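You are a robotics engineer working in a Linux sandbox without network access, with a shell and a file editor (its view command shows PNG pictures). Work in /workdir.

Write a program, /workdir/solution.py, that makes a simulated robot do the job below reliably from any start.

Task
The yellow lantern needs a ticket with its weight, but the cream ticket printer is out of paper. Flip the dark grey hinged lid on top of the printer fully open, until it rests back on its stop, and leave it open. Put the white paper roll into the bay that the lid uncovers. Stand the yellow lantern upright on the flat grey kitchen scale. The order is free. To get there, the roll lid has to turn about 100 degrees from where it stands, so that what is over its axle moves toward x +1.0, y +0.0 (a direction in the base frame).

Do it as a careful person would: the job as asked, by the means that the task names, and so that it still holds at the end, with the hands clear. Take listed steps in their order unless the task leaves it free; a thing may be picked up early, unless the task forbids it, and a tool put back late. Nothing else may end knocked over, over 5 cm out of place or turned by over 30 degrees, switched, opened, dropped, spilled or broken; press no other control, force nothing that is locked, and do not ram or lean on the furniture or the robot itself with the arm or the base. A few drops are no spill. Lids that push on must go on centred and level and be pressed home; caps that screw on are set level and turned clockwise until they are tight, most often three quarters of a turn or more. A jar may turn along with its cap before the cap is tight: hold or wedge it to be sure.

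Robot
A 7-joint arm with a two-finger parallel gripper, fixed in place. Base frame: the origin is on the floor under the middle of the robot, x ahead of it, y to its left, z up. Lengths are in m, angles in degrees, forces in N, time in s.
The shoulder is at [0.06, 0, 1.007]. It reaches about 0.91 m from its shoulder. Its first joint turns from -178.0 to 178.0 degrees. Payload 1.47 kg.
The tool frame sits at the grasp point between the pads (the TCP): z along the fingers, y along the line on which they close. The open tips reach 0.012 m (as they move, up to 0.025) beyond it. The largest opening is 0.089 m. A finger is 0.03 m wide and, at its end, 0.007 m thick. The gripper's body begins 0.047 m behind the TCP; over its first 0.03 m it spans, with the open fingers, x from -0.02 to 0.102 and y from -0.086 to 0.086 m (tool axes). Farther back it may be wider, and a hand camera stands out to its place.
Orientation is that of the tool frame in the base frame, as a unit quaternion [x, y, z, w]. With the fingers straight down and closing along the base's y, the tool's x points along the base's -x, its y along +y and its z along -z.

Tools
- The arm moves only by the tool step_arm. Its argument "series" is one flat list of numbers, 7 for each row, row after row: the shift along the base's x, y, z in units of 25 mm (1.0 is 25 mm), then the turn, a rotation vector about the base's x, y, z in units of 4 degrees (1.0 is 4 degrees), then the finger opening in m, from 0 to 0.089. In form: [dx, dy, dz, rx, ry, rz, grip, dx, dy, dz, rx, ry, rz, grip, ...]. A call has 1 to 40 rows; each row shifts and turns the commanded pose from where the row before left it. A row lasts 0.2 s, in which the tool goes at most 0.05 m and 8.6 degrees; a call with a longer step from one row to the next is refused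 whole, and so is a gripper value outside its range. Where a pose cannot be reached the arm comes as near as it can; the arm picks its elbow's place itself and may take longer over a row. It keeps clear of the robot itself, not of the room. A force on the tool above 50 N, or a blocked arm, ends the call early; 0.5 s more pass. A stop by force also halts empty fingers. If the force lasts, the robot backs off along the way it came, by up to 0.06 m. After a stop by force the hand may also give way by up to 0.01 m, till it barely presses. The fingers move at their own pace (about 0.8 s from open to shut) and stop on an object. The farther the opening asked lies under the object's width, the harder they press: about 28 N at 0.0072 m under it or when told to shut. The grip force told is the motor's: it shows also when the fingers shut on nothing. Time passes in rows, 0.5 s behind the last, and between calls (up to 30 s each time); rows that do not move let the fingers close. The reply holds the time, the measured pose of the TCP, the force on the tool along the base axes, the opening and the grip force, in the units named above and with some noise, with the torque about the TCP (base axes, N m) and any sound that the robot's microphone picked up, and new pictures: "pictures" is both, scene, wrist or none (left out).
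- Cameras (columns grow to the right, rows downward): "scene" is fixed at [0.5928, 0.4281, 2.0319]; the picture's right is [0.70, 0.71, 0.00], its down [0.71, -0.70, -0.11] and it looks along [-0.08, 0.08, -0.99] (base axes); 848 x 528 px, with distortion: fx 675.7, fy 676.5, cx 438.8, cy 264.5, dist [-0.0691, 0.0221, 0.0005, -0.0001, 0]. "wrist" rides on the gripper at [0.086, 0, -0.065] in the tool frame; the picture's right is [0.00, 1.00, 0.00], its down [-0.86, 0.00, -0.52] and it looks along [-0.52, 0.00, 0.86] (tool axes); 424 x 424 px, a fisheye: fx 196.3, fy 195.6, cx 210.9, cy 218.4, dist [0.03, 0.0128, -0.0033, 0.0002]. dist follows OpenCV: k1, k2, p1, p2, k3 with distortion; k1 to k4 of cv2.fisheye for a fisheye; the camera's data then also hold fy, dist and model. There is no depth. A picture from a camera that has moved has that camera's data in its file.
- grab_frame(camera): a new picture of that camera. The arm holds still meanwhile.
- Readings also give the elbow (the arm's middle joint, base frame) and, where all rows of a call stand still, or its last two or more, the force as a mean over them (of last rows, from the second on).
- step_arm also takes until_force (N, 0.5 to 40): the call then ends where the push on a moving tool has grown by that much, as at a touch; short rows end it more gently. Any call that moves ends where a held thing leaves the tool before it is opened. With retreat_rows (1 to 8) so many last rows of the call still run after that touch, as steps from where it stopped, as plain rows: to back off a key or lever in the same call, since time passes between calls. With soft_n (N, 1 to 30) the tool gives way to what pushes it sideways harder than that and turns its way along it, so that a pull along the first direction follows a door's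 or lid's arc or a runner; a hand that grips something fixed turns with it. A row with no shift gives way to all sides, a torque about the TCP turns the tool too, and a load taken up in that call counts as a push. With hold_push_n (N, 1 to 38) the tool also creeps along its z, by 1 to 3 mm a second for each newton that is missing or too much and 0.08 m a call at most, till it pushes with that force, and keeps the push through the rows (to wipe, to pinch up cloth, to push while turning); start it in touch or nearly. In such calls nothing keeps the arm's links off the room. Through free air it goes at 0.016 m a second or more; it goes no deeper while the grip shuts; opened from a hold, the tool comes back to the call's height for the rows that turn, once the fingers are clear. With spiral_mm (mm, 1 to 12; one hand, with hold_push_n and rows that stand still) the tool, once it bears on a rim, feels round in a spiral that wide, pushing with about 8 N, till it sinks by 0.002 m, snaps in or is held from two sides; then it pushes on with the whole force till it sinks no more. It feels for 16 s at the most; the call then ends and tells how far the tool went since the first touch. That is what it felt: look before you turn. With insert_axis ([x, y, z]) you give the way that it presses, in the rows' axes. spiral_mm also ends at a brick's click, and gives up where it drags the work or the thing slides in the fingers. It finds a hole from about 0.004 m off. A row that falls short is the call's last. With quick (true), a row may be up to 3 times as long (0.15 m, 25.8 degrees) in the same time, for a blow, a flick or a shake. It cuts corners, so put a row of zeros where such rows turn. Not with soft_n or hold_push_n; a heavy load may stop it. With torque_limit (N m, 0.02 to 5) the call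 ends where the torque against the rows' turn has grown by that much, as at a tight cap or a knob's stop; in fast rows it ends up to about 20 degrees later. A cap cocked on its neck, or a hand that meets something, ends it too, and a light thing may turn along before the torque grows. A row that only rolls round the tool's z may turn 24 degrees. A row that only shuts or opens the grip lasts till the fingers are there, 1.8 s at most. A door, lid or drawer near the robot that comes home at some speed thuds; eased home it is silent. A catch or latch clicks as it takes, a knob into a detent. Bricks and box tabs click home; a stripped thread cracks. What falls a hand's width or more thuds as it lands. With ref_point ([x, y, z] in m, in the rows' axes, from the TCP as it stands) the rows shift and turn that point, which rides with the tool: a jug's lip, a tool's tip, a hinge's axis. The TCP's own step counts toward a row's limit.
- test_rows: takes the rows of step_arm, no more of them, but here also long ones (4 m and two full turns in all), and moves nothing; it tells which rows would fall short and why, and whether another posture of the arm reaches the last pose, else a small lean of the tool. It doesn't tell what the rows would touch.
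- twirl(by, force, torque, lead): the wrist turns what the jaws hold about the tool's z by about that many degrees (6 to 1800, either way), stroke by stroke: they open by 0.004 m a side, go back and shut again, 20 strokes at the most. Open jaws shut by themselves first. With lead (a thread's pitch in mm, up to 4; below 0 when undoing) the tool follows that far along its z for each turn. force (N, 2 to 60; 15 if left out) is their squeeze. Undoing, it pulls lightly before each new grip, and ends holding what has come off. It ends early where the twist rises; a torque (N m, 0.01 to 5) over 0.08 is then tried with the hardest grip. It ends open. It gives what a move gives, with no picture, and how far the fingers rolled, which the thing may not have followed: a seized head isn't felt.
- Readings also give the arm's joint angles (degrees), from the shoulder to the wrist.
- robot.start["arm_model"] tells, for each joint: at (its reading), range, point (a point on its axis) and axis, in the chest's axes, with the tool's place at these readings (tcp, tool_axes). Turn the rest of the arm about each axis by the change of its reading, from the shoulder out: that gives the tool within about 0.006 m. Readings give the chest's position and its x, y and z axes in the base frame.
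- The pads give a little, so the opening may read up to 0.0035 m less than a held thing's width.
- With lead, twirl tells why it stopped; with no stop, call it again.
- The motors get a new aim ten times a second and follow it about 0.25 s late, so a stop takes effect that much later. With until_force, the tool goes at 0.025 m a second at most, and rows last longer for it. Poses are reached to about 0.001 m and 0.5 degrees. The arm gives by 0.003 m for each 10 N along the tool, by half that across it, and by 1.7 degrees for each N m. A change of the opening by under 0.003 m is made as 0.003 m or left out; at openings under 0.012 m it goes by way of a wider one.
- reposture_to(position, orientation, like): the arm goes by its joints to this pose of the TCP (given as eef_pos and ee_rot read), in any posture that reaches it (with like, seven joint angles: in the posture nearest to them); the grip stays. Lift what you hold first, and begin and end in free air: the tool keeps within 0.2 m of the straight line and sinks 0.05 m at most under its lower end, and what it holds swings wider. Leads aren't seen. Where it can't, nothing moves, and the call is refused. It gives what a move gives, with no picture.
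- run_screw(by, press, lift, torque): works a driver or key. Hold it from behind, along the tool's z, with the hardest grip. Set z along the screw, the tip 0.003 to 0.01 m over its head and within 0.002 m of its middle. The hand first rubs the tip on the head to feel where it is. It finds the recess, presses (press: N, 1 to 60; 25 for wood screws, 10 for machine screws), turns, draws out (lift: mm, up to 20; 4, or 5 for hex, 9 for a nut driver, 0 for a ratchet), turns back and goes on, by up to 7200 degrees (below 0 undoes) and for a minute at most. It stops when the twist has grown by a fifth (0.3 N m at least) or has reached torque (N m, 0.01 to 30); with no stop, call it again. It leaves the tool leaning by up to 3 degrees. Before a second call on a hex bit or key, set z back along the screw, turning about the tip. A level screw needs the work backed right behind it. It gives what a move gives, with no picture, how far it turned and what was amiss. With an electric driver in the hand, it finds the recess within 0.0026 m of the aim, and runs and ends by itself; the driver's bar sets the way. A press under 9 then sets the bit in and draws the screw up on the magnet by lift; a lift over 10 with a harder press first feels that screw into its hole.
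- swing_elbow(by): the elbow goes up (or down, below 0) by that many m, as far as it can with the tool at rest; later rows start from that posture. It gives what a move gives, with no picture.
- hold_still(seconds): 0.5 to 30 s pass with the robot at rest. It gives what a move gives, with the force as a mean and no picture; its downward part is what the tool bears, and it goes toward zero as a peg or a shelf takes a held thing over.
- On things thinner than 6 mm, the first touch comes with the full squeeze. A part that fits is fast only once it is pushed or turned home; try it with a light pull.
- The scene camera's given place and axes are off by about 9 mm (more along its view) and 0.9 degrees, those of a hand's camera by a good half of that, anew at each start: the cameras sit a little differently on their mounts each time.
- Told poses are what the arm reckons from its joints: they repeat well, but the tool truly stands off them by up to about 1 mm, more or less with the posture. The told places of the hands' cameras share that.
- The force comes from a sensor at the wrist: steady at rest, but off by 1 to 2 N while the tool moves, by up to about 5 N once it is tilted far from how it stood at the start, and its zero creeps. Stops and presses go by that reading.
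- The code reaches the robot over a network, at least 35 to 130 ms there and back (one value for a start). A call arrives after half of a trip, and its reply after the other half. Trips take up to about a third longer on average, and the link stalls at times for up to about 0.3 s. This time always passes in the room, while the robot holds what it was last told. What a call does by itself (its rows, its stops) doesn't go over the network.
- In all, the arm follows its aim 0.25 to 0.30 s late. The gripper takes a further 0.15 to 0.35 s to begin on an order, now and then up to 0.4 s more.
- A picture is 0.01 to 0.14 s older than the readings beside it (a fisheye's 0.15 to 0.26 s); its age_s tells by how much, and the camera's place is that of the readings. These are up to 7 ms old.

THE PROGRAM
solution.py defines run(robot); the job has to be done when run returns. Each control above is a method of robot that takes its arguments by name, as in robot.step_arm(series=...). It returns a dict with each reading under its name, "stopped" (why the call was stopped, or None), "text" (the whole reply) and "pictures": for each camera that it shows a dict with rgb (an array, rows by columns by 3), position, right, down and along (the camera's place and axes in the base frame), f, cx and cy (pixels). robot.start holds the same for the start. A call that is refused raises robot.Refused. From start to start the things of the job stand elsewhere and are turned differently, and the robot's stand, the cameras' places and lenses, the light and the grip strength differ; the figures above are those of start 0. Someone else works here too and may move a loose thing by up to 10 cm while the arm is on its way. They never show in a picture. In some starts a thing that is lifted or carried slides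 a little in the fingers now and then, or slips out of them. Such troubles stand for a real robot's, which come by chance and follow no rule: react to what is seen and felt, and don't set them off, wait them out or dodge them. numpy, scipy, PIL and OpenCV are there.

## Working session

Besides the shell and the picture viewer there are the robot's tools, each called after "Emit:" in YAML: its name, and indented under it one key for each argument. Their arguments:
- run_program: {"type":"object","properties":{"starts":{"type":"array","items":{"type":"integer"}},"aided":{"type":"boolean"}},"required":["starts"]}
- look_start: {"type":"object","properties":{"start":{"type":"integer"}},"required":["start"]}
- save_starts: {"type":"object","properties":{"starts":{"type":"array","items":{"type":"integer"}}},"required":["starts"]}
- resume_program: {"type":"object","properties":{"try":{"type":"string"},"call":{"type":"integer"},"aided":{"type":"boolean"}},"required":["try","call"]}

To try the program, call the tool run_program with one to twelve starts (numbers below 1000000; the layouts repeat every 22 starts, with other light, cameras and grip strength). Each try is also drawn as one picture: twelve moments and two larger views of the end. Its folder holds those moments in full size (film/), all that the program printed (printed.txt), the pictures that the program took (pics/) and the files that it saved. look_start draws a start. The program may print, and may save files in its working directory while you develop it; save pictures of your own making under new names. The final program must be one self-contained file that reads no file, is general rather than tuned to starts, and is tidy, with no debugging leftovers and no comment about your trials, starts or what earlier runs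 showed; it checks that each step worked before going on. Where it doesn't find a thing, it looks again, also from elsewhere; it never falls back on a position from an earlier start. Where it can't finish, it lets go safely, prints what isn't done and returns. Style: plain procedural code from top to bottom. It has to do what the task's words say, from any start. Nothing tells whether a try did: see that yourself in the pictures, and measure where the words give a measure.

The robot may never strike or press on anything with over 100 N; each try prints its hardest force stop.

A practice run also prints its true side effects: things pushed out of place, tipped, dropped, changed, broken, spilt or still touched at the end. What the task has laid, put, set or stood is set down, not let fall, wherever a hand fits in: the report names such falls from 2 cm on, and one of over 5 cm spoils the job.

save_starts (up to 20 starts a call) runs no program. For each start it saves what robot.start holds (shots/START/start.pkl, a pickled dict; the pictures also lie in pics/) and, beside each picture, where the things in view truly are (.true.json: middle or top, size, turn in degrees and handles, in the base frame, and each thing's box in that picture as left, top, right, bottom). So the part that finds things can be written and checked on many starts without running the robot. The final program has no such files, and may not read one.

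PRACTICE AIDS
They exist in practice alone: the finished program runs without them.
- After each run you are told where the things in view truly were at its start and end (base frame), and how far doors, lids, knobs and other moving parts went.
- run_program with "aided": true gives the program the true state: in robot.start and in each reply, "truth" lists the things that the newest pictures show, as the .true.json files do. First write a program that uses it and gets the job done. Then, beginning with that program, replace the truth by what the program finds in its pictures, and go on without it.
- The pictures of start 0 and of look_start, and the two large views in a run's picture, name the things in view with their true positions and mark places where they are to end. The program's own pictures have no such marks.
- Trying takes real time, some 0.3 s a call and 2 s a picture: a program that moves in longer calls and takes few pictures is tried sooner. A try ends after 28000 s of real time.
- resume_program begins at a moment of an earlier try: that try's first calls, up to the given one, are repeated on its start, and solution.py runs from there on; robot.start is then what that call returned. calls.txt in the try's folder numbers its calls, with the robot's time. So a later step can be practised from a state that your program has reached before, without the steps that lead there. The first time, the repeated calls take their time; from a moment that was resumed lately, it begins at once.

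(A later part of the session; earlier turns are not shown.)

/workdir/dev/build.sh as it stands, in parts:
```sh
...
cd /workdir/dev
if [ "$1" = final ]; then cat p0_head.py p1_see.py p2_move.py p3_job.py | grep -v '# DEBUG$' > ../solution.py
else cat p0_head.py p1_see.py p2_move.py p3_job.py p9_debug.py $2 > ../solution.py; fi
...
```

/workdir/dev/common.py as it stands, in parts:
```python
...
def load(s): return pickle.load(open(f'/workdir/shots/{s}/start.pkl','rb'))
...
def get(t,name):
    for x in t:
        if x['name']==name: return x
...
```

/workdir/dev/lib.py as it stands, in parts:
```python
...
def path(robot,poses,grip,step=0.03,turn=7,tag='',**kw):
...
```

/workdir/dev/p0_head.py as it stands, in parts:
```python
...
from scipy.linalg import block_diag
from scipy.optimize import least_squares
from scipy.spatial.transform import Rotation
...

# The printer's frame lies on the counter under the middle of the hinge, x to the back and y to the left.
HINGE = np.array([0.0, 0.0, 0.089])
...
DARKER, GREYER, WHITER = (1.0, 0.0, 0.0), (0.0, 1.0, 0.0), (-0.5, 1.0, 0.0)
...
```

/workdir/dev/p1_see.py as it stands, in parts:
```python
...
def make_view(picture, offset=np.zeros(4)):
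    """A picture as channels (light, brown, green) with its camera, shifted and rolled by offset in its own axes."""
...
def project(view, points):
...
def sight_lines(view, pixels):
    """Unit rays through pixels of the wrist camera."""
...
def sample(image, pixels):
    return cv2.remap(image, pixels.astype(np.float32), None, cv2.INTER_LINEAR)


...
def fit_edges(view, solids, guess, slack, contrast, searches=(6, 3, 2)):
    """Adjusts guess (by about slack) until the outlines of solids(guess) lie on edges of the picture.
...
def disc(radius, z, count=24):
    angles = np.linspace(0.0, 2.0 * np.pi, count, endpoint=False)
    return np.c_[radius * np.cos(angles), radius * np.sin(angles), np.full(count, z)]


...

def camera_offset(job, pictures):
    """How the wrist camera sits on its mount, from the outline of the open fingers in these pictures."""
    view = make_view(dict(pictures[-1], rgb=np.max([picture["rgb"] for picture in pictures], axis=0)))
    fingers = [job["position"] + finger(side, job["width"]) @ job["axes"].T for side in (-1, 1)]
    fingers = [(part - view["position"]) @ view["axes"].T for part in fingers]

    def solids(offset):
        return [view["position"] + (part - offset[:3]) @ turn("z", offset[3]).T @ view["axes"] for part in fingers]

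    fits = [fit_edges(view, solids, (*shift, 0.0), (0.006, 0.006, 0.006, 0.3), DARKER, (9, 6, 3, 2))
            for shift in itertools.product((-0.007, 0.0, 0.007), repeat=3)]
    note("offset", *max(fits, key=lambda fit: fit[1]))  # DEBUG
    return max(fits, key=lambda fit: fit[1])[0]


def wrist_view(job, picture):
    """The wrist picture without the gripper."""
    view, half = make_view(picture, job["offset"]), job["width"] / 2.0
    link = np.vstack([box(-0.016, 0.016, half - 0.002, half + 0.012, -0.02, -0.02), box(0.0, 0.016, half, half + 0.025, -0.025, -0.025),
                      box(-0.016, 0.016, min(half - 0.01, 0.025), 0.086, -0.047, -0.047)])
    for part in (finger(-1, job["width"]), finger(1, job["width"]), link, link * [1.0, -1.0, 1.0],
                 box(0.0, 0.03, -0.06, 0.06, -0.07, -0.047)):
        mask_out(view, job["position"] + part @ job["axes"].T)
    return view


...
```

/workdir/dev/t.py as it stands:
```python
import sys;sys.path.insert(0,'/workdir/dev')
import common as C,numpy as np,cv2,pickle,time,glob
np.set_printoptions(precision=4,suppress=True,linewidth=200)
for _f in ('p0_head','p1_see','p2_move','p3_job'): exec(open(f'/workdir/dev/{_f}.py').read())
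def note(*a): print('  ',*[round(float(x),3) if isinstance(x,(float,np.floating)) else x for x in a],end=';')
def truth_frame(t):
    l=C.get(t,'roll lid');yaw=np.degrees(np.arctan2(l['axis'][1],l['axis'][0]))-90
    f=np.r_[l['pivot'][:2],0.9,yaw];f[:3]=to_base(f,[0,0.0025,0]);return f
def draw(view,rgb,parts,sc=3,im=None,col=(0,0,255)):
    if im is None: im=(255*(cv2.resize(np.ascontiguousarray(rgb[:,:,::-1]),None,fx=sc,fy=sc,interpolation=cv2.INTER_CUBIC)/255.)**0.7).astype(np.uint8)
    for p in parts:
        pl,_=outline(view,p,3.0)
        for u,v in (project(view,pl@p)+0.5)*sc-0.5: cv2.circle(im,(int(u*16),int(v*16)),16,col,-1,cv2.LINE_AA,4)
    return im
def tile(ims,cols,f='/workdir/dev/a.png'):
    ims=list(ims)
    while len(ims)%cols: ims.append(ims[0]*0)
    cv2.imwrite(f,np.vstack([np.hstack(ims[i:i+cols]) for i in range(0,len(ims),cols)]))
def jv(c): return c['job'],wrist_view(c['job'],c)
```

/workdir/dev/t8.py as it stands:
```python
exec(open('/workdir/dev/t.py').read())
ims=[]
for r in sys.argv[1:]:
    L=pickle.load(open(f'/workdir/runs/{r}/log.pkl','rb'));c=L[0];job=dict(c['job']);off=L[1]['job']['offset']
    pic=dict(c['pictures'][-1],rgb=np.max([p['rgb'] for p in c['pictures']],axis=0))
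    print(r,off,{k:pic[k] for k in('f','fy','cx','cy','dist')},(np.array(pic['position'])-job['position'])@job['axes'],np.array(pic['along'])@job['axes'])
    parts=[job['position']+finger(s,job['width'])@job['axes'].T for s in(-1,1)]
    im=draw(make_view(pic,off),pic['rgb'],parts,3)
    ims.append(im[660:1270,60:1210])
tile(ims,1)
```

View /workdir/dev/a.png

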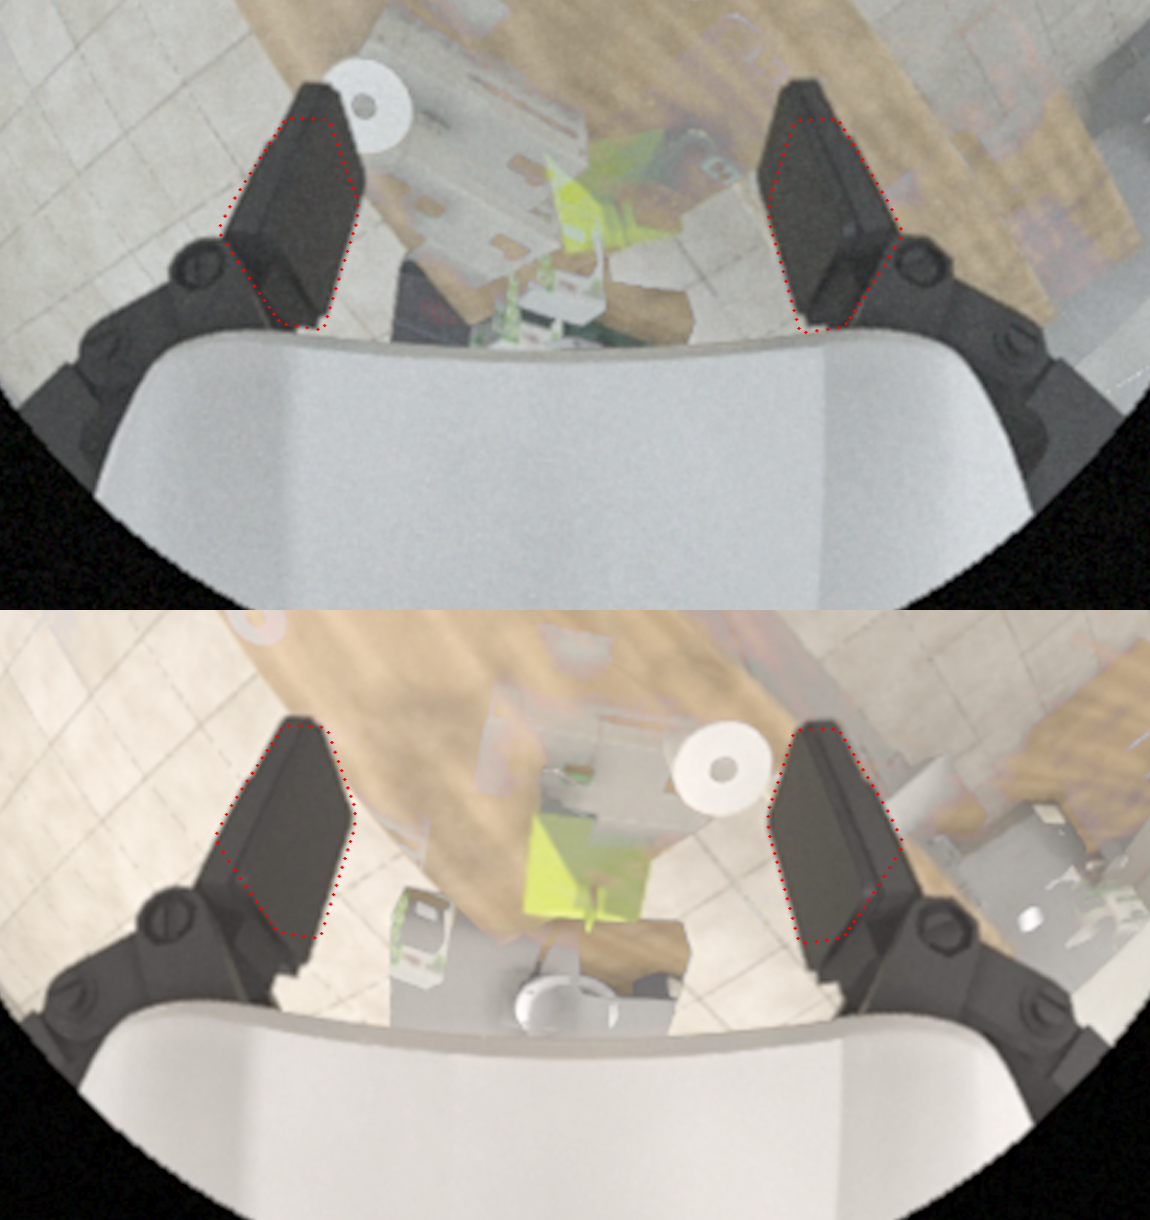

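```bash
cd /workdir/dev
python3 - <<'E'
import pickle,json
L=pickle.load(open('/workdir/runs/012_start10/log.pkl','rb'))
for t in L[1]['truth'][:6]: print(t)
print(L[1].keys())
print(json.load(open('/workdir/shots/10/pics/000_wrist.true.json')) if 0 else '')
E
ls ../runs/012_start10/pics | head -8; ls ../shots/10 ../shots/10/pics; head -c 900 ../shots/10/pics/*wrist.true.json
```

```text
{'name': 'roll lid', 'centre': [0.758, -0.134, 0.99], 'handles': [[0.712, -0.086, 0.996]], 'moves': 'turns', 'axis': [0.71, 0.71, 0.0], 'pivot': [0.805, -0.183, 0.989], 'now': -0.0, 'shut_open': [0.0, 100.0]}
{'name': 'ticket paper roll', 'centre': [0.433, 0.213, 0.93], 'size': [0.064, 0.064, 0.06], 'yaw': -130.0, 'tilt': 0, 'foot_top_z': [0.9, 0.96]}
{'name': 'yellow tealight lantern', 'centre': [0.421, 0.05, 0.967], 'size': [0.074, 0.074, 0.134], 'yaw': -157.0, 'tilt': 0, 'foot_top_z': [0.9, 1.034]}
{'name': 'kitchen scale pan', 'top': [0.805, 0.214, 0.918], 'size': [0.146, 0.14], 'yaw': -135.0}
{'name': 'clear key', 'centre': [0.667, -0.066, 0.992], 'handles': [[0.667, -0.066, 0.996]], 'moves': 'slides', 'axis': [0.0, 0.0, -1.0], 'now': -0.0, 'shut_open': [0.0, 0.003]}
{'name': 'print key', 'centre': [0.699, -0.034, 0.992], 'handles': [[0.699, -0.034, 0.996]], 'moves': 'slides', 'axis': [0.0, 0.0, -1.0], 'now': -0.0, 'shut_open': [0.0, 0.003]}
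dict_keys(['position', 'right', 'down', 'along', 'f', 'cx', 'cy', 'fy', 'dist', 'model', 'age_s', 'rgb', 'name', 'tag', 'p', 'R', 'width', 'truth', 'job'])

000_scene.json
000_scene.png
000_wrist.json
000_wrist.png
002_wrist.json
002_wrist.png
005_wrist.json
005_wrist.png
../shots/10:
pics
start.pkl

../shots/10/pics:
000_scene.json
000_scene.png
000_scene.true.json
000_wrist.json
000_wrist.png
000_wrist.true.json
{"time_s": 0.0, "things": [{"name": "roll lid", "centre": [0.758, -0.134, 0.99], "handles": [[0.712, -0.086, 0.996]], "moves": "turns", "axis": [0.71, 0.71, 0.0], "pivot": [0.805, -0.183, 0.989], "now": -0.0, "shut_open": [0.0, 100.0], "box": [133, 287, 162, 314]}, {"name": "ticket paper roll", "centre": [0.433, 0.213, 0.93], "size": [0.064, 0.064, 0.06], "yaw": -130.0, "tilt": 0, "foot_top_z": [0.9, 0.96], "box": [237, 185, 266, 220]}, {"name": "yellow tealight lantern", "centre": [0.421, 0.05, 0.967], "size": [0.074, 0.074, 0.134], "yaw": -157.0, "tilt": 0, "foot_top_z": [0.9, 1.034], "box": [161, 177, 203, 226]}, {"name": "kitchen scale pan", "top": [0.805, 0.214, 0.918], "size": [0.146, 0.14], "yaw": -135.0}]}
```

```bash
cd /workdir/dev && cat > t9.py <<'E'
# true wrist camera offset per run: SIFT bundle adjustment with known tool poses + roll rim against truth
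exec(open('/workdir/dev/t.py').read())
def note(*a): pass
from scipy.sparse import lil_matrix
def view6(c,o):
    v=dict(c['v0']);v['position']=c['v0']['position']+o[:3]@c['v0']['axes'];v['axes']=Rotation.from_rotvec(o[3:],degrees=True).as_matrix()@c['v0']['axes'];return v
def solve(r):
    L=[c for c in pickle.load(open(f'/workdir/runs/{r}/log.pkl','rb')) if c['name']=='wrist'][:40]
    sift=cv2.SIFT_create(1200,contrastThreshold=0.02);obs=[]
    for c in L:
        c['v0']=make_view(c);v=wrist_view(c['job'],c);m=cv2.erode(v['usable'],np.ones((13,13)));m[325:]=0
        g=cv2.resize(cv2.cvtColor(c['rgb'],cv2.COLOR_RGB2GRAY),None,fx=2,fy=2,interpolation=cv2.INTER_CUBIC)
        k,d=sift.detectAndCompute(g,cv2.resize(m,None,fx=2,fy=2,interpolation=cv2.INTER_NEAREST))
        c['k']=(np.array([p.pt for p in k])-0.25+0.5)/2-0.5;c['d']=d
        c['l']=sight_lines(c['v0'],c['k'])@c['v0']['axes'].T
        t=[t for t in c['truth'] if t['name']=='ticket paper roll']
        if t and t[0]['tilt']==0 and abs(t[0]['centre'][2]-0.93)<0.0015 and c['tag'] in('survey','pick_up'):
            foot=np.array(t[0]['centre'])-[0,0,0.03];px=project(v,foot+[0,0,.06])
            if 30<px[0]<390 and 30<px[1]<320:
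                f,q=fit_edges(v,lambda f:[f+disc(0.032,0.06)],foot,(0.01,0.01,0.01),WHITER,(12,8,5,3,2))
                if q>0.6: obs.append((c,foot+[0,0,.06],project(v,f+[0,0,.06]),np.linalg.norm(f+[0,0,.06]-v['position'])))
    bf=cv2.BFMatcher();A=[]
    for i,a in enumerate(L):
        for b in L[i+1:]:
            if np.linalg.norm(a['p']-b['p'])<0.02: continue
            ms=[m for m,n in bf.knnMatch(a['d'],b['d'],k=2) if m.distance<0.65*n.distance][:60]
            for m in ms: A.append(np.r_[a['v0']['position'],a['v0']['axes'].ravel(),a['l'][m.queryIdx],b['v0']['position'],b['v0']['axes'].ravel(),b['l'][m.trainIdx]])
    A=np.array(A)
    def rays(o,B):
        ax=B[:,3:12].reshape(-1,3,3);R=Rotation.from_rotvec(o[3:],degrees=True).as_matrix()
        return B[:,:3]+np.einsum('i,nij->nj',o[:3],ax),np.einsum('ni,nij->nj',B[:,12:15]@R,ax)
    def epi(o):
        p,u=rays(o,A[:,:15]);q,w=rays(o,A[:,15:]);t=q-p
        e=np.einsum('ni,ni->n',t,np.cross(u,w));return 196*e/np.sqrt((np.cross(t,u)**2).sum(1)+(np.cross(t,w)**2).sum(1))
    def rim(o): return np.concatenate([np.r_[(project(view6(c,o),P)-px)*d/196/0.0007,(np.linalg.norm(P-view6(c,o)['position'])-d)/(0.012*d+0.001)] for c,P,px,d in obs]) if obs else np.zeros(0)
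    S=np.array([.001]*3+[.1]*3);o=np.zeros(6);res=[]
    for wr in(0,1):
        for sc in(4,1.5,0.7):
            o=least_squares(lambda x:np.r_[np.arctan(epi(x*S)/sc)*np.sqrt(300/len(A)),wr*2*np.arctan(rim(x*S)/2),x/[6,6,6,5,5,5]*.3],o/S).x*S
        res.append(o)
    print(r,len(A),len(obs),'epi',res[0]/S*[1,1,1,.1,.1,.1],'all',(o/S*[1,1,1,.1,.1,.1]).round(2),'old',(L[0]['job']['offset']*[1e3,1e3,1e3,1]).round(1),'med %.2f rim %.2f'%(np.median(abs(epi(o))),np.median(abs(rim(o))) if obs else 0),flush=True)
    return o
np.set_printoptions(precision=1)
import os
T=pickle.load(open('true_off.pkl','rb')) if os.path.exists('true_off.pkl') else {}
for d in sorted(sum([glob.glob('/workdir/runs/'+a+'*') for a in sys.argv[1:]],[])):
    r=d.split('/')[-1];T[r]=solve(r)
pickle.dump(T,open('true_off.pkl','wb'))
E
time python3 t9.py 009 012
```

```text
009_start1 4670 8 epi [-7.4  1.2  1.  -0.4 -0.1  0.4] all [-6.5  2.5  2.2 -0.3 -0.   0.5] old [-6.4  0.8  3.1  0.2] med 0.76 rim 0.43
009_start2 3623 9 epi [ 0.1  1.2  3.3 -0.   0.6  0.1] all [-0.4  2.   6.4 -0.2  0.6  0.1] old [-0.9  0.1  6.6  0.1] med 0.55 rim 0.27
009_start3 5180 16 epi [ -5.6   0.9 -10.6   0.   -0.2  -0.5] all [-5.5  1.7 -9.1  0.1 -0.1 -0.4] old [-4.9  1.  -7.5 -0.1] med 0.39 rim 0.37
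009_start4 8865 23 epi [-2.1 -0.5 -2.5  0.2 -0.  -0.1] all [-2.4  0.2 -2.   0.2 -0.1 -0.1] old [-2.2 -0.9 -1.5 -0.1] med 0.48 rim 0.31
009_start5 4150 8 epi [-1.3  0.9 -3.9  0.1 -0.1  0.6] all [ 0.8  1.  -4.3  0.2 -0.   0.5] old [ 0.7 -0.4 -3.6  0.3] med 0.42 rim 0.32
009_start6 4045 8 epi [-0.2 -2.9 -5.6  0.   0.2  0.3] all [-1.1 -1.7 -4.6 -0.   0.2  0.4] old [-1.1 -3.6 -3.9  0.2] med 0.36 rim 0.28
012_start10 13252 27 epi [-0.   6.6 -7.4  0.2 -0.7 -0.2] all [-0.9  5.6 -9.   0.4 -0.8 -0.2] old [ 1.9  0.5 -1.1 -0. ] med 0.33 rim 0.29
012_start11 2940 8 epi [ 1.9  1.  -1.5  0.2  0.1  0.1] all [ 2.1  2.  -0.8  0.1  0.1  0.2] old [ 1.5  0.5 -0.3  0.2] med 0.43 rim 0.38
012_start12 2968 8 epi [-1.8  0.7 -2.4  0.3 -0.3 -0.3] all [-3.5  0.9 -2.3  0.2 -0.3 -0.2] old [-2.2  0.4 -1.3 -0.2] med 0.40 rim 0.23
012_start13 6285 20 epi [-0.9 10.4  5.1 -0.1 -0.4  0.2] all [-1.6  9.3  2.2  0.1 -0.5  0.2] old [-0.5  8.5  3.7  0.1] med 0.37 rim 0.39
012_start15 4452 9 epi [ -6.1  -4.5 -10.8  -0.5  -0.2  -0.3] all [-5.2 -3.6 -8.6 -0.5 -0.1 -0.2] old [-5.2 -5.4 -7.  -0.2] med 0.46 rim 0.29
012_start16 2775 8 epi [-1.8 -3.1 -3.9 -0.4 -0.1 -0.1] all [-1.2 -1.8 -2.8 -0.5 -0.1 -0. ] old [-0.6 -3.8 -2.3 -0.2] med 0.51 rim 0.12
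012_start17 5413 2 epi [-6.   2.4 -7.3 -0.   0.4 -0.5] all [-5.7  2.8 -6.2 -0.1  0.4 -0.4] old [-7.3  1.4 -6.  -0. ] med 0.26 rim 0.35
012_start7 8627 18 epi [ 0.9 -2.3  2.6 -0.2 -0.3  0.6] all [ 1.9 -1.4  2.7 -0.  -0.3  0.7] old [ 2.4 -2.1  4.6  0.4] med 0.40 rim 0.32
012_start8 12098 23 epi [-1.2 -3.6 -8.5  0.1 -0.5  0.5] all [-1.5 -2.9 -7.   0.1 -0.5  0.6] old [ 0.5 -3.6 -6.2  0. ] med 0.29 rim 0.34
012_start9 6836 16 epi [-4.2  2.6  1.   0.2 -0.3  0. ] all [-3.2  3.1  1.8  0.3 -0.2  0.1] old [-3.   2.4  3.5  0. ] med 0.39 rim 0.29
real	1m22.697s
user	1m46.816s
sys	0m13.481s
```

```bash
cd /workdir/dev && cat > t10.py <<'E'
exec(open('/workdir/dev/t.py').read())
ims=[]
for r in ('012_start11','012_start13','012_start15'):
    L=pickle.load(open(f'/workdir/runs/{r}/log.pkl','rb'))
    rgb=np.percentile([c['rgb'] for c in L[1:] if c['width']>0.088],80,axis=0).astype(np.uint8)
    x0,y0,s=260,225,8
    im=cv2.resize(np.ascontiguousarray(rgb[y0:y0+150,x0:x0+75+60,::-1]),None,fx=s,fy=s,interpolation=cv2.INTER_CUBIC)
    im=(255*(im/255.)**0.6).astype(np.uint8)
    if r=='012_start11':
      for x in range(x0,x0+135,10): cv2.line(im,((x-x0)*s+4,0),((x-x0)*s+4,1200),(255,128,0),1);cv2.putText(im,str(x),((x-x0)*s+5,14),0,0.5,(0,0,255),1)
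      for y in range(230,y0+150,10): cv2.line(im,(0,(y-y0)*s+4),(1200,(y-y0)*s+4),(255,128,0),1);cv2.putText(im,str(y),(0,(y-y0)*s+2),0,0.5,(0,0,255),1)
      big=im
    else: ims.append(cv2.resize(im,None,fx=.5,fy=.5))
cv2.imwrite('a.png',np.hstack([big,np.vstack(ims)]))
E
python3 t10.py
```

```text
(no output)
```

View /workdir/dev/a.png

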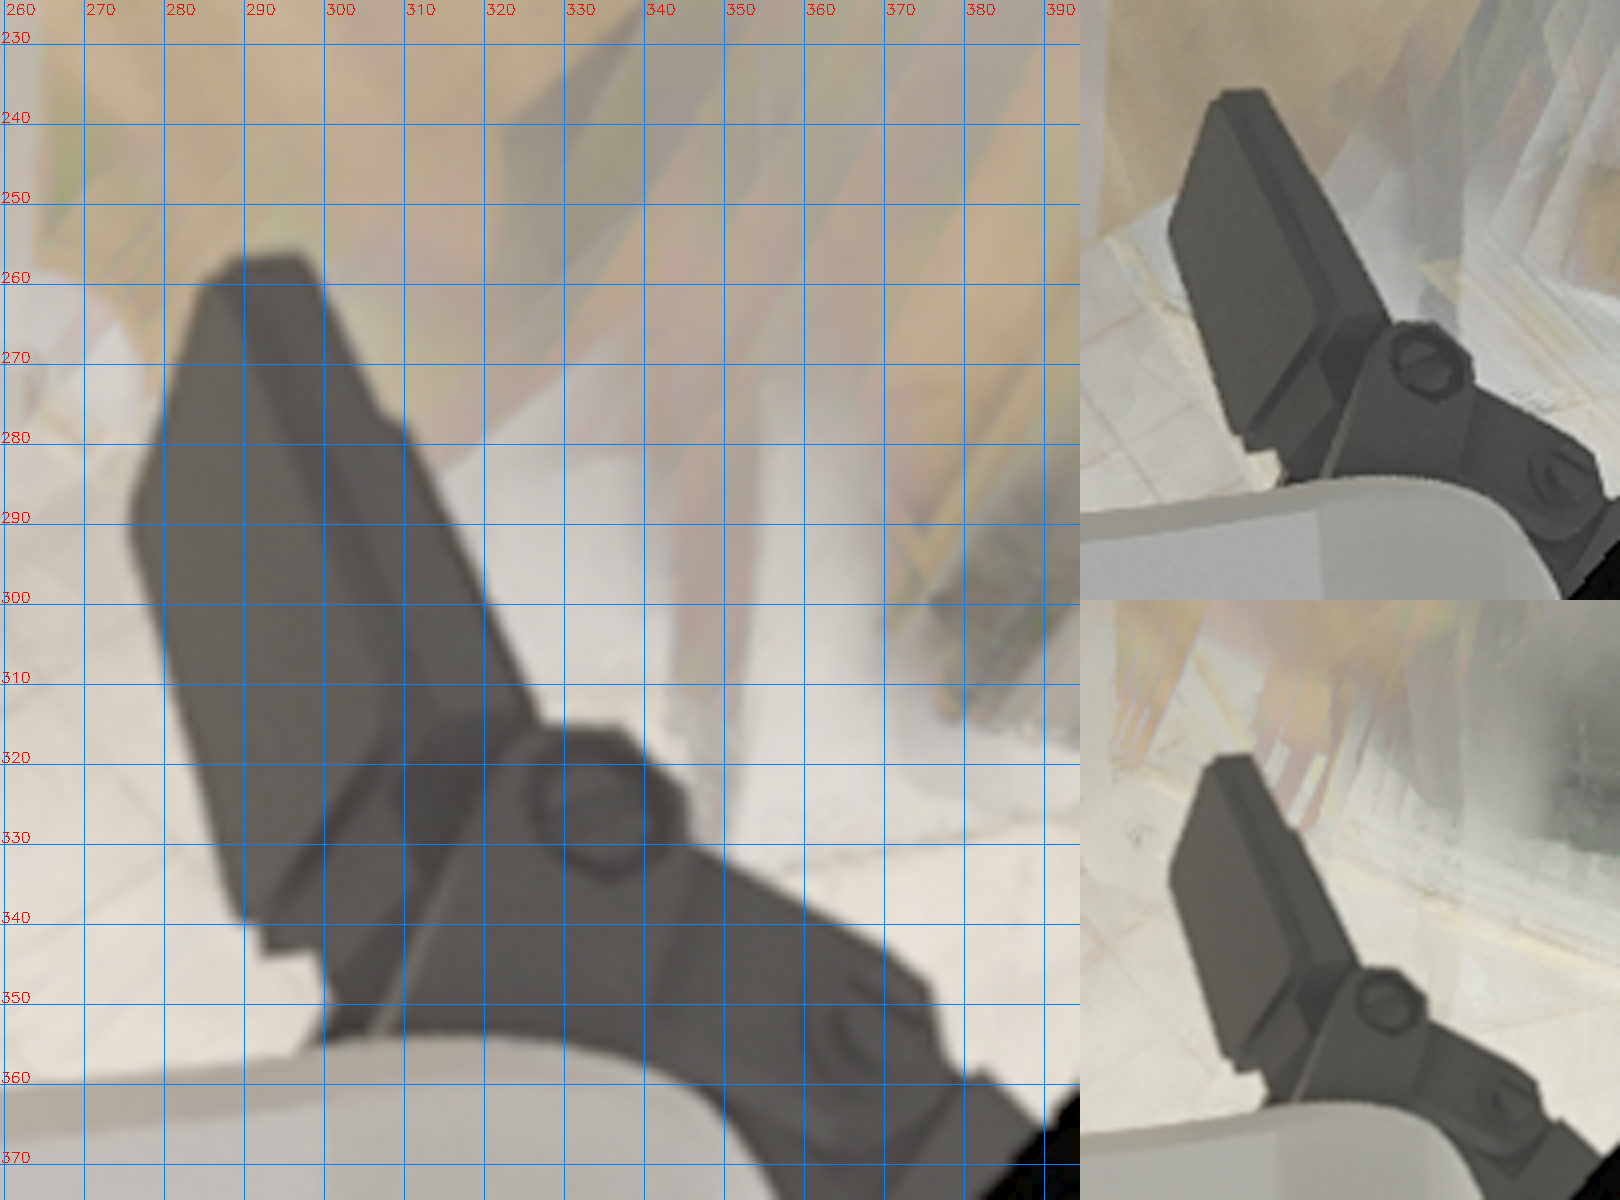

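```bash
cd /workdir/dev && cat > t11.py <<'E'
exec(open('/workdir/dev/t.py').read())
T=pickle.load(open('true_off.pkl','rb'))
def cam(c,o):
    v=make_view(c);v['position']=v['position']+o[:3]@v['axes'];v['axes']=Rotation.from_rotvec(o[3:],degrees=True).as_matrix()@v['axes']
    v['position']=(v['position']-c['p'])@c['R'];v['axes']=v['axes']@c['R'];return v
D={}
for r in T:
    L=pickle.load(open(f'/workdir/runs/{r}/log.pkl','rb'));ok=[c for c in L[1:] if c['width']>0.088]
    vs=[cam(c,T[r]) for c in ok];v=vs[0]
    v['position']=np.mean([x['position'] for x in vs],0);v['axes']=Rotation.from_matrix([x['axes'] for x in vs]).mean().as_matrix()
    rgb=np.max([p['rgb'] for p in L[0]['pictures']],axis=0)
    v['img']=cv2.GaussianBlur(make_view(dict(ok[0],rgb=np.percentile([c['rgb'] for c in ok],85,axis=0)))['channels'][...,0],(0,0),0.7);D[r]=v
v=D['012_start11']
px=np.array([(288,337),(275.7,290),(285,260),(289,256.3),(297.5,256.3),(327,315),(336.5,315),(345,324),(346,330),(372,343.5)])
pl=[(1,.0444),(1,.0444),(1,.0444),(0,.014),(0,.014),(0,.014),(0,.016),(0,.016),(0,.008),(0,.008)]
ls=sight_lines(v,px);M=np.array([v['position']+l*(d-v['position'][a])/l[a] for l,(a,d) in zip(ls,pl)]);print(M)
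sh=np.linspace(.12,.88,9)[:,None,None]
def pts(M,s,e=0): return ((M[:-1]+(sh+e)*np.diff(M,axis=0)).reshape(-1,3))*[1,s,1]
M0=M.copy();adj={r:np.zeros(3) for r in D}
for search in(4,3,2,2):
    obs=[]
    for r,v in D.items():
        for s in(1,-1):
            p=project(v,pts(M,s)+adj[r]);t=project(v,pts(M,s,.01)+adj[r])-p;n=s*t[:,::-1]*[1,-1]/np.linalg.norm(t,axis=1)[:,None]
            st=np.arange(-search-1,search+1.1,.125);pr=sample(v['img'],p[:,None]+st[:,None]*n[:,None]);rise=pr[:,16:]-pr[:,:-16];b=rise.argmax(1)
            w=np.maximum(rise,0)**4*(abs(st[8:-8]-st[8:-8][b,None])<=1)+1e-12
            obs.append((r,s,p+(w@st[8:-8]/w.sum(1))[:,None]*n,n,rise.max(1)>0.08))
    def f(x):
        m=M0+x[:30].reshape(-1,3)*.001;a=dict(zip(D,x[30:].reshape(-1,3)*.001))
        return np.r_[np.concatenate([np.arctan(((project(D[r],pts(m,s)+a[r])-t)*n).sum(1)/.7)*ok*.3 for r,s,t,n,ok in obs]),x[:30]/4,x[30:]/0.8]
    x=least_squares(f,np.r_[(M-M0).ravel()*1000,np.ravel(list(adj.values()))*1000]);M=M0+x.x[:30].reshape(-1,3)*.001;adj=dict(zip(D,x.x[30:].reshape(-1,3)*.001))
    print(search,np.median(abs(x.fun[:-len(x.x)]))/.3*.7)
print(np.round(M*1000,1).tolist());print(np.array(list(adj.values())).std(0),np.array(list(adj.values())).mean(0))
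E
python3 t11.py
```

```text
[[-0.0144  0.0444 -0.0237]
 [-0.0136  0.0444  0.0091]
 [ 0.0119  0.0444  0.0101]
 [ 0.014   0.0465  0.0108]
 [ 0.014   0.0517  0.0105]
 [ 0.014   0.0531 -0.0285]
 [ 0.016   0.0563 -0.0304]
 [ 0.016   0.0584 -0.0355]
 [ 0.008   0.0639 -0.0351]
 [ 0.008   0.0746 -0.0452]]
4 0.17132941663501017
3 0.1576362177063526
2 0.15377378569330885
2 0.15434702058002056
[[-14.0, 43.9, -23.7], [-13.2, 43.5, 9.5], [12.2, 43.8, 10.2], [14.6, 46.1, 10.6], [14.8, 51.2, 10.3], [12.6, 54.6, -27.3], [14.6, 57.6, -29.6], [16.2, 58.3, -35.0], [10.6, 61.8, -35.7], [8.2, 74.4, -45.4]]
[0.0005 0.0005 0.0003] [ 0.     -0.0001  0.    ]
```

```bash
cd /workdir/dev && cat > ed.py <<'E'
def sub(f,a,b):
    s=open('/workdir/dev/'+f).read();assert s.count(a)==1,(f,a,s.count(a));open('/workdir/dev/'+f,'w').write(s.replace(a,b))
def setdef(f,name,text):
    import re
    s=open('/workdir/dev/'+f).read();m=re.search(r'^def '+name+r'\(.*?(?=\n\n\n|\n*\Z)',s,re.S|re.M);assert m,name
    open('/workdir/dev/'+f,'w').write(s[:m.start()]+text.strip('\n')+s[m.end():])
E
python3 - <<'E'
from ed import *
sub('p0_head.py','from scipy.optimize import least_squares','from scipy.optimize import least_squares, minimize')
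sub('p0_head.py','''# The printer's frame lies''','''# The outline of an open finger and its link as the wrist camera sees it, in the tool's axes.
FINGER_OUTLINE = 0.001 * np.array([
    [-14.0, 43.9, -23.7], [-13.2, 43.5, 9.5], [12.2, 43.8, 10.2], [14.6, 46.1, 10.6], [14.8, 51.2, 10.3],
    [12.6, 54.6, -27.3], [14.6, 57.6, -29.6], [16.2, 58.3, -35.0], [10.6, 61.8, -35.7], [8.2, 74.4, -45.4]])

# The printer's frame lies''')
setdef('p1_see.py','make_view','''
def make_view(picture):
    """A picture as channels (light, brown, green) with its camera."""
    rgb = picture["rgb"].astype(np.float32)
    fisheye = picture.get("model") == "fisheye"
    rows, columns = np.indices(rgb.shape[:2])
    usable = np.minimum(np.minimum(rows, rgb.shape[0] - rows), np.minimum(columns, rgb.shape[1] - columns)) > 3
    if fisheye:
        usable &= np.hypot(columns - picture["cx"], rows - picture["cy"]) < 1.1 * picture["f"]
        white = np.median(rgb[-45:-20, 170:250], axis=(0, 1))       # the gripper's body
        rgb *= white.mean() / white
    red, green, blue = np.moveaxis(rgb, 2, 0)
    total = red + green + blue
    warm, greenish = 3.0 * (red - blue) / (total + 30.0), 2.0 * (2.0 * green - red - blue) / (total + 30.0)
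    channels = np.dstack([total / np.percentile(total[usable], 85), warm - 1.17 * greenish, greenish])
    return {"channels": channels.astype(np.float32), "usable": usable.astype(np.uint8), "fisheye": fisheye,
            "position": np.array(picture["position"]), "axes": np.array([picture["right"], picture["down"], picture["along"]]),
            "focus": np.array([picture["f"], picture.get("fy", picture["f"])]),
            "middle": np.array([picture["cx"], picture["cy"]]), "lens": picture.get("dist", np.zeros(5))}


def corrected(view, offset):
    """The view with its camera shifted and turned in its own axes."""
    return dict(view, position=view["position"] + offset[:3] @ view["axes"],
                axes=Rotation.from_rotvec(offset[3:], degrees=True).as_matrix() @ view["axes"])
''')
setdef('p1_see.py','camera_offset','''
def camera_offset(job, pictures):
    """How the wrist camera sits on its mount, from the outline of the open fingers in these pictures."""
    view = make_view(dict(pictures[-1], rgb=np.max([picture["rgb"] for picture in pictures], axis=0)))
    edges = np.linspace(FINGER_OUTLINE[:-1], FINGER_OUTLINE[1:], 10, axis=1)
    points = job["position"] + np.vstack([edges, edges[:, ::-1] * [1.0, -1.0, 1.0]]) @ job["axes"].T
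    along = np.gradient(project(view, points), axis=1)[:, 1:-1]
    outward = along[..., ::-1] * [1.0, -1.0] / np.linalg.norm(along, axis=2, keepdims=True)
    slack = np.repeat([0.005, 0.35], 3)

    def mismatch(change, image, reach):
        pixels = project(corrected(view, change * slack), points[:, 1:-1])
        rise = sample(image, pixels + reach * outward) - sample(image, pixels - reach * outward)
        return 0.0005 * change @ change - np.mean(np.tanh(rise / 0.5))

    light = view["channels"][..., 0]
    coarse, fine = cv2.GaussianBlur(np.minimum(light, 0.65), (0, 0), 2.0), cv2.GaussianBlur(light, (0, 0), 0.8)
    grid = [np.r_[shift, 0.0, 0.0, 0.0] for shift in itertools.product(np.arange(-4.0, 4.1, 0.4), repeat=3)]
    change = min(grid, key=lambda change: mismatch(change, coarse, 2.5))
    for image, reach in ((coarse, 2.5), (fine, 1.0), (fine, 1.0)):
        simplex = change + 0.3 * np.eye(7, 6)
        change = minimize(mismatch, change, (image, reach), "Nelder-Mead", options={"initial_simplex": simplex}).x
    note("offset", change * slack, mismatch(change, fine, 1.0))  # DEBUG
    return change * slack
''')
sub('p1_see.py','view, half = make_view(picture, job["offset"]), job["width"] / 2.0','view, half = corrected(make_view(picture), job["offset"]), job["width"] / 2.0')
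E
cat > t12.py <<'E'
exec(open('/workdir/dev/t.py').read())
def note(*a): global Q;Q=a[2]
T=pickle.load(open('true_off.pkl','rb'));E=[];np.set_printoptions(precision=2)
def eff(o):
    P=np.array([[0,.03,.13],[0,0,.25],[0,-.08,.3]]);return ((P-o[:3])@Rotation.from_rotvec(o[3:],degrees=True).as_matrix().T).ravel()
for r in T:
    c=pickle.load(open(f'/workdir/runs/{r}/log.pkl','rb'))[0];t=time.time()
    o=camera_offset(c['job'],c['pictures']);e=(o-T[r])*[1e3,1e3,1e3,1,1,1];E.append(np.r_[e,1000*(eff(o)-eff(T[r]))])
    print(r,e,E[-1][6:12],round(Q,3),round(time.time()-t,1))
print(np.mean(E,0));print(np.std(E,0));print(np.std(list(T.values()),0)[3:])
E
python3 t12.py
```

```text
009_start1 [ 0.37 -0.14  0.18  0.09  0.23 -0.12] [ 0.19 -0.07 -0.16  0.61 -0.26 -0.21] -0.709 0.5
009_start2 [-0.42 -0.52 -0.69  0.12 -0.54  0.19] [-0.85  0.27  0.76 -1.89  0.02  0.7 ] -0.697 0.5
009_start3 [ 0.25  0.01  1.    0.25 -0.09  0.19] [-0.56 -0.6  -0.87 -0.66 -1.12 -1.  ] -0.663 0.5
009_start4 [ 0.21  0.05  0.09 -0.03  0.09 -0.03] [ 0.01  0.01 -0.11  0.18  0.06 -0.09] -0.745 0.5
009_start5 [-0.34 -0.13 -0.12 -0.17  0.02 -0.08] [0.43 0.52 0.03 0.43 0.87 0.12] -0.713 0.5
009_start6 [ 0.43 -0.61 -0.13  0.02  0.06 -0.12] [-0.22  0.55  0.14 -0.16  0.5   0.13] -0.637 0.5
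012_start10 [ 2.93 -0.69 -0.06  0.32  0.56 -0.39] [-1.41 -0.06  0.18 -0.45 -0.72  0.02] -0.637 0.5
012_start11 [-0.23 -0.48  0.67 -0.04 -0.07 -0.1 ] [ 0.13  0.56 -0.69 -0.06  0.64 -0.67] -0.626 0.5
012_start12 [ 1.72  0.27  0.33  0.06  0.45 -0.22] [-0.57 -0.41 -0.32  0.25 -0.54 -0.35] -0.67 0.5
012_start13 [ 1.27  0.45  0.64 -0.05  0.54 -0.13] [-0.03 -0.35 -0.67  1.02 -0.25 -0.64] -0.671 0.5
012_start15 [ 0.85  0.48  0.23 -0.2   0.39 -0.32] [ 0.27 -0.02 -0.38  0.91  0.4  -0.27] -0.698 0.6
012_start16 [ 1.35 -0.15 -0.52  0.12  0.35 -0.32] [-0.35 -0.11  0.58  0.21 -0.36  0.52] -0.721 0.6
012_start17 [-1.47 -0.37 -0.55  0.13 -0.45  0.32] [ 0.25  0.11  0.66 -0.54 -0.15  0.59] -0.697 0.6
012_start7 [ 1.03  1.18  0.77 -0.26  0.62 -0.3 ] [ 0.51 -0.61 -0.88  1.65 -0.06 -0.74] -0.632 0.6
012_start8 [ 1.81  0.6   0.02 -0.03  0.57 -0.44] [-0.18 -0.52 -0.05  0.79 -0.45 -0.03] -0.691 0.5
012_start9 [ 0.47  0.4   0.78 -0.12  0.32 -0.09] [ 0.3  -0.14 -0.85  0.93  0.11 -0.78] -0.74 0.5
[ 0.64  0.02  0.16  0.01  0.19 -0.12 -0.13 -0.05 -0.16  0.2  -0.08 -0.17  0.2  -0.09 -0.19]
[1.02 0.5  0.49 0.15 0.34 0.21 0.5  0.38 0.53 0.82 0.5  0.5  0.88 0.6  0.48]
[0.25 0.34 0.34]
```

```bash
cd /workdir/dev && cat >> t.py <<'E'
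def load(r):
    global note
    L=pickle.load(open(f'/workdir/runs/{r}/log.pkl','rb'))
    if len(L[-1]['job']['offset'])==4:
        n=note;note=lambda *a:None;o=camera_offset(L[0]['job'],L[0]['pictures']);note=n
        for c in L[1:]: c['job']['offset']=o
    return L
def runs(*pre): return [d.split('/')[-1] for p in pre for d in sorted(glob.glob('/workdir/runs/'+p+'*'))]
E
cd ..; tail -42 runs/012_start17/dbg.txt | head -24| cut -c1-200; tail -22 runs/012_start7/dbg.txt | cut -c1-200;  python3 - <<'E'
exec(open('/workdir/dev/t.py').read())
a=load('012_start17');b=load('012_start7')
s=[c for c in a if c['tag']=='survey'][-4:]+[c for c in b if c['tag']=='face_printer'][-3:]
tile([(255*(c['rgb'][:,:,::-1]/255.)**.75).astype(np.uint8) for c in s],4)
E
```

```text
   printer 0.8684 0.963
   lid [ 2.2637 -0.     -0.0036] 0.5578 [np.float64(0.4305555555555556), np.float64(0.5833333333333334)]
   lid [ 2.3005 -0.0001 -0.0036] 0.5578 [np.float64(0.4305555555555556), np.float64(0.5833333333333334)]
   lid [63.4494  0.0021 -0.0018] 0.4718 [np.float64(0.5625), np.float64(0.75)]
   STOP 96.8 stopped in row 12: the force on the tool changed b [2.2, 0.0, 1.2] 0.0 22.8 [-0.0092 -0.0101  0.191 ]
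   SHORT [-0.0087  0.0082  0.003 ] 
   pushed True 100.2036 [2.2 0.  1.2]
14 face_printer t 102.2 [-0.209 -0.003  0.2  ] 5 45 [-28, 8, 31, 102, -48, 45, 68] 0.0888 0.0 [('ticket', [0.336, 0.101, 0.93], 5.0, 0), ('yellow', [0.84, 0.179, 0.985], 103.0, 0)]
   printer 0.8563 0.9753
   lid [100.5037   0.0005  -0.0005] 0.7421 [np.float64(0.0), np.float64(0.0)]
15 face_printer t 104.4 [-0.208 -0.003  0.2  ] 5 45 [-28, 8, 31, 102, -48, 45, 68] 0.0888 0.1 [('ticket', [0.336, 0.101, 0.93], 5.0, 0), ('yellow', [0.84, 0.179, 0.985], 103.0, 0)]
   printer 0.8742 0.963
16 survey t 108.7 [-0.4 -0.   0.3] 52 25 [-21, -14, 24, 101, 8, 67, -6] 0.0888 0.1 [('ticket', [0.336, 0.101, 0.93], 5.0, 0), ('yellow', [0.84, 0.179, 0.985], 103.0, 0)]
   lying roll 0.6162 [np.float64(0.5641025641025641), np.float64(0.4166666666666667)]
   lying roll 0.6156 [np.float64(0.4090909090909091), np.float64(0.35714285714285715)]
17 survey t 111.8 [-0.5  -0.09  0.27] 55 15 [-19, -33, 19, 116, 14, 81, -13] 0.0888 0.1 [('ticket', [0.336, 0.101, 0.93], 5.0, 0), ('yellow', [0.84, 0.179, 0.985], 103.0, 0)]
   lying roll 0.6068 [np.float64(0.4418604651162791), np.float64(0.3170731707317073)]
18 survey t 115.9 [-0.42  0.17  0.27] 63 35 [-16, 7, 37, 91, -7, 48, 4] 0.0888 0.1 [('ticket', [0.336, 0.101, 0.93], 5.0, 0), ('yellow', [0.84, 0.179, 0.985], 103.0, 0)]
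   roll 0.918 0.7454 0.3333 [ 0.0081 -0.0017  0.0005]
   lying roll 0.6084 [np.float64(0.625), np.float64(0.47058823529411764)]
19 survey t 120.2 [-0.29 -0.08  0.27] 37 25 [-30, -10, 20, 103, 5, 62, -3] 0.0888 0.0 [('ticket', [0.336, 0.101, 0.93], 5.0, 0), ('yellow', [0.84, 0.179, 0.985], 103.0, 0)]
   roll 0.9 0.7738 0.4583 [ 0.0072 -0.0057 -0.0029]
20 survey t 123.2 [-0.4 -0.   0.3] 52 25 [-26, -14, 28, 101, 10, 67, -7] 0.0888 0.0 [('ticket', [0.336, 0.101, 0.93], 5.0, 0), ('yellow', [0.84, 0.179, 0.985], 103.0, 0)]
   still there [-0.0018  0.0006  0.      0.3599] 0.8932
   printer 0.454 0.2361
   printer 0.4448 0.1944
30 face_printer t 165.2 [-0.299  0.001  0.281] 19 35 [-59, -9, 59, 100, -10, 54, 32] 0.0888 0.0 [('ticket', [0.745, -0.123, 1.015], -38.0, 0), ('yellow', [0.844, 0.182, 0.985], -78.0, 0)]
   printer 0.5175 0.8475
   printer 0.4935 0.8644
   printer 0.443 0.8814
31 survey t 168.7 [-0.4    0.     0.301] 53 25 [-41, -17, 40, 100, 16, 68, -11] 0.0888 0.1 [('ticket', [0.745, -0.123, 1.015], -38.0, 0), ('yellow', [0.844, 0.182, 0.985], -78.0, 0)]
   still there [-0.0008  0.0002  0.      0.2356] 0.8381
   roll 0.989 0.9584 0.7083 [-0.0007 -0.0007 -0.0009]
   lantern 0.8938 [  0.8423   0.1817   0.918  192.7192   0.       0.    ]
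32 face_printer t 173.1 [-0.208 -0.001  0.2  ] 4 45 [-53, 14, 61, 100, -57, 51, 74] 0.0888 0.0 [('ticket', [0.745, -0.123, 1.015], -38.0, 0), ('yellow', [0.844, 0.182, 0.985], -78.0, 0)]
   printer 0.5012 0.1481
   printer 0.4844 0.2375
   printer 0.4657 0.2469
33 face_printer t 175.6 [-0.248  0.019  0.23 ] 9 42 [-55, 9, 65, 99, -47, 53, 65] 0.0888 0.0 [('ticket', [0.745, -0.123, 1.015], -38.0, 0), ('yellow', [0.844, 0.182, 0.985], -78.0, 0)]
   printer 0.4629 0.9167
   printer 0.4564 0.2361
   printer 0.4465 0.2222
34 face_printer t 178.2 [-0.299 -0.     0.281] 19 35 [-60, -10, 60, 100, -9, 54, 31] 0.0888 0.1 [('ticket', [0.745, -0.123, 1.015], -38.0, 0), ('yellow', [0.844, 0.182, 0.985], -78.0, 0)]
   printer 0.5219 0.8793
   printer 0.4962 0.8814
   printer 0.4496 0.8793
```

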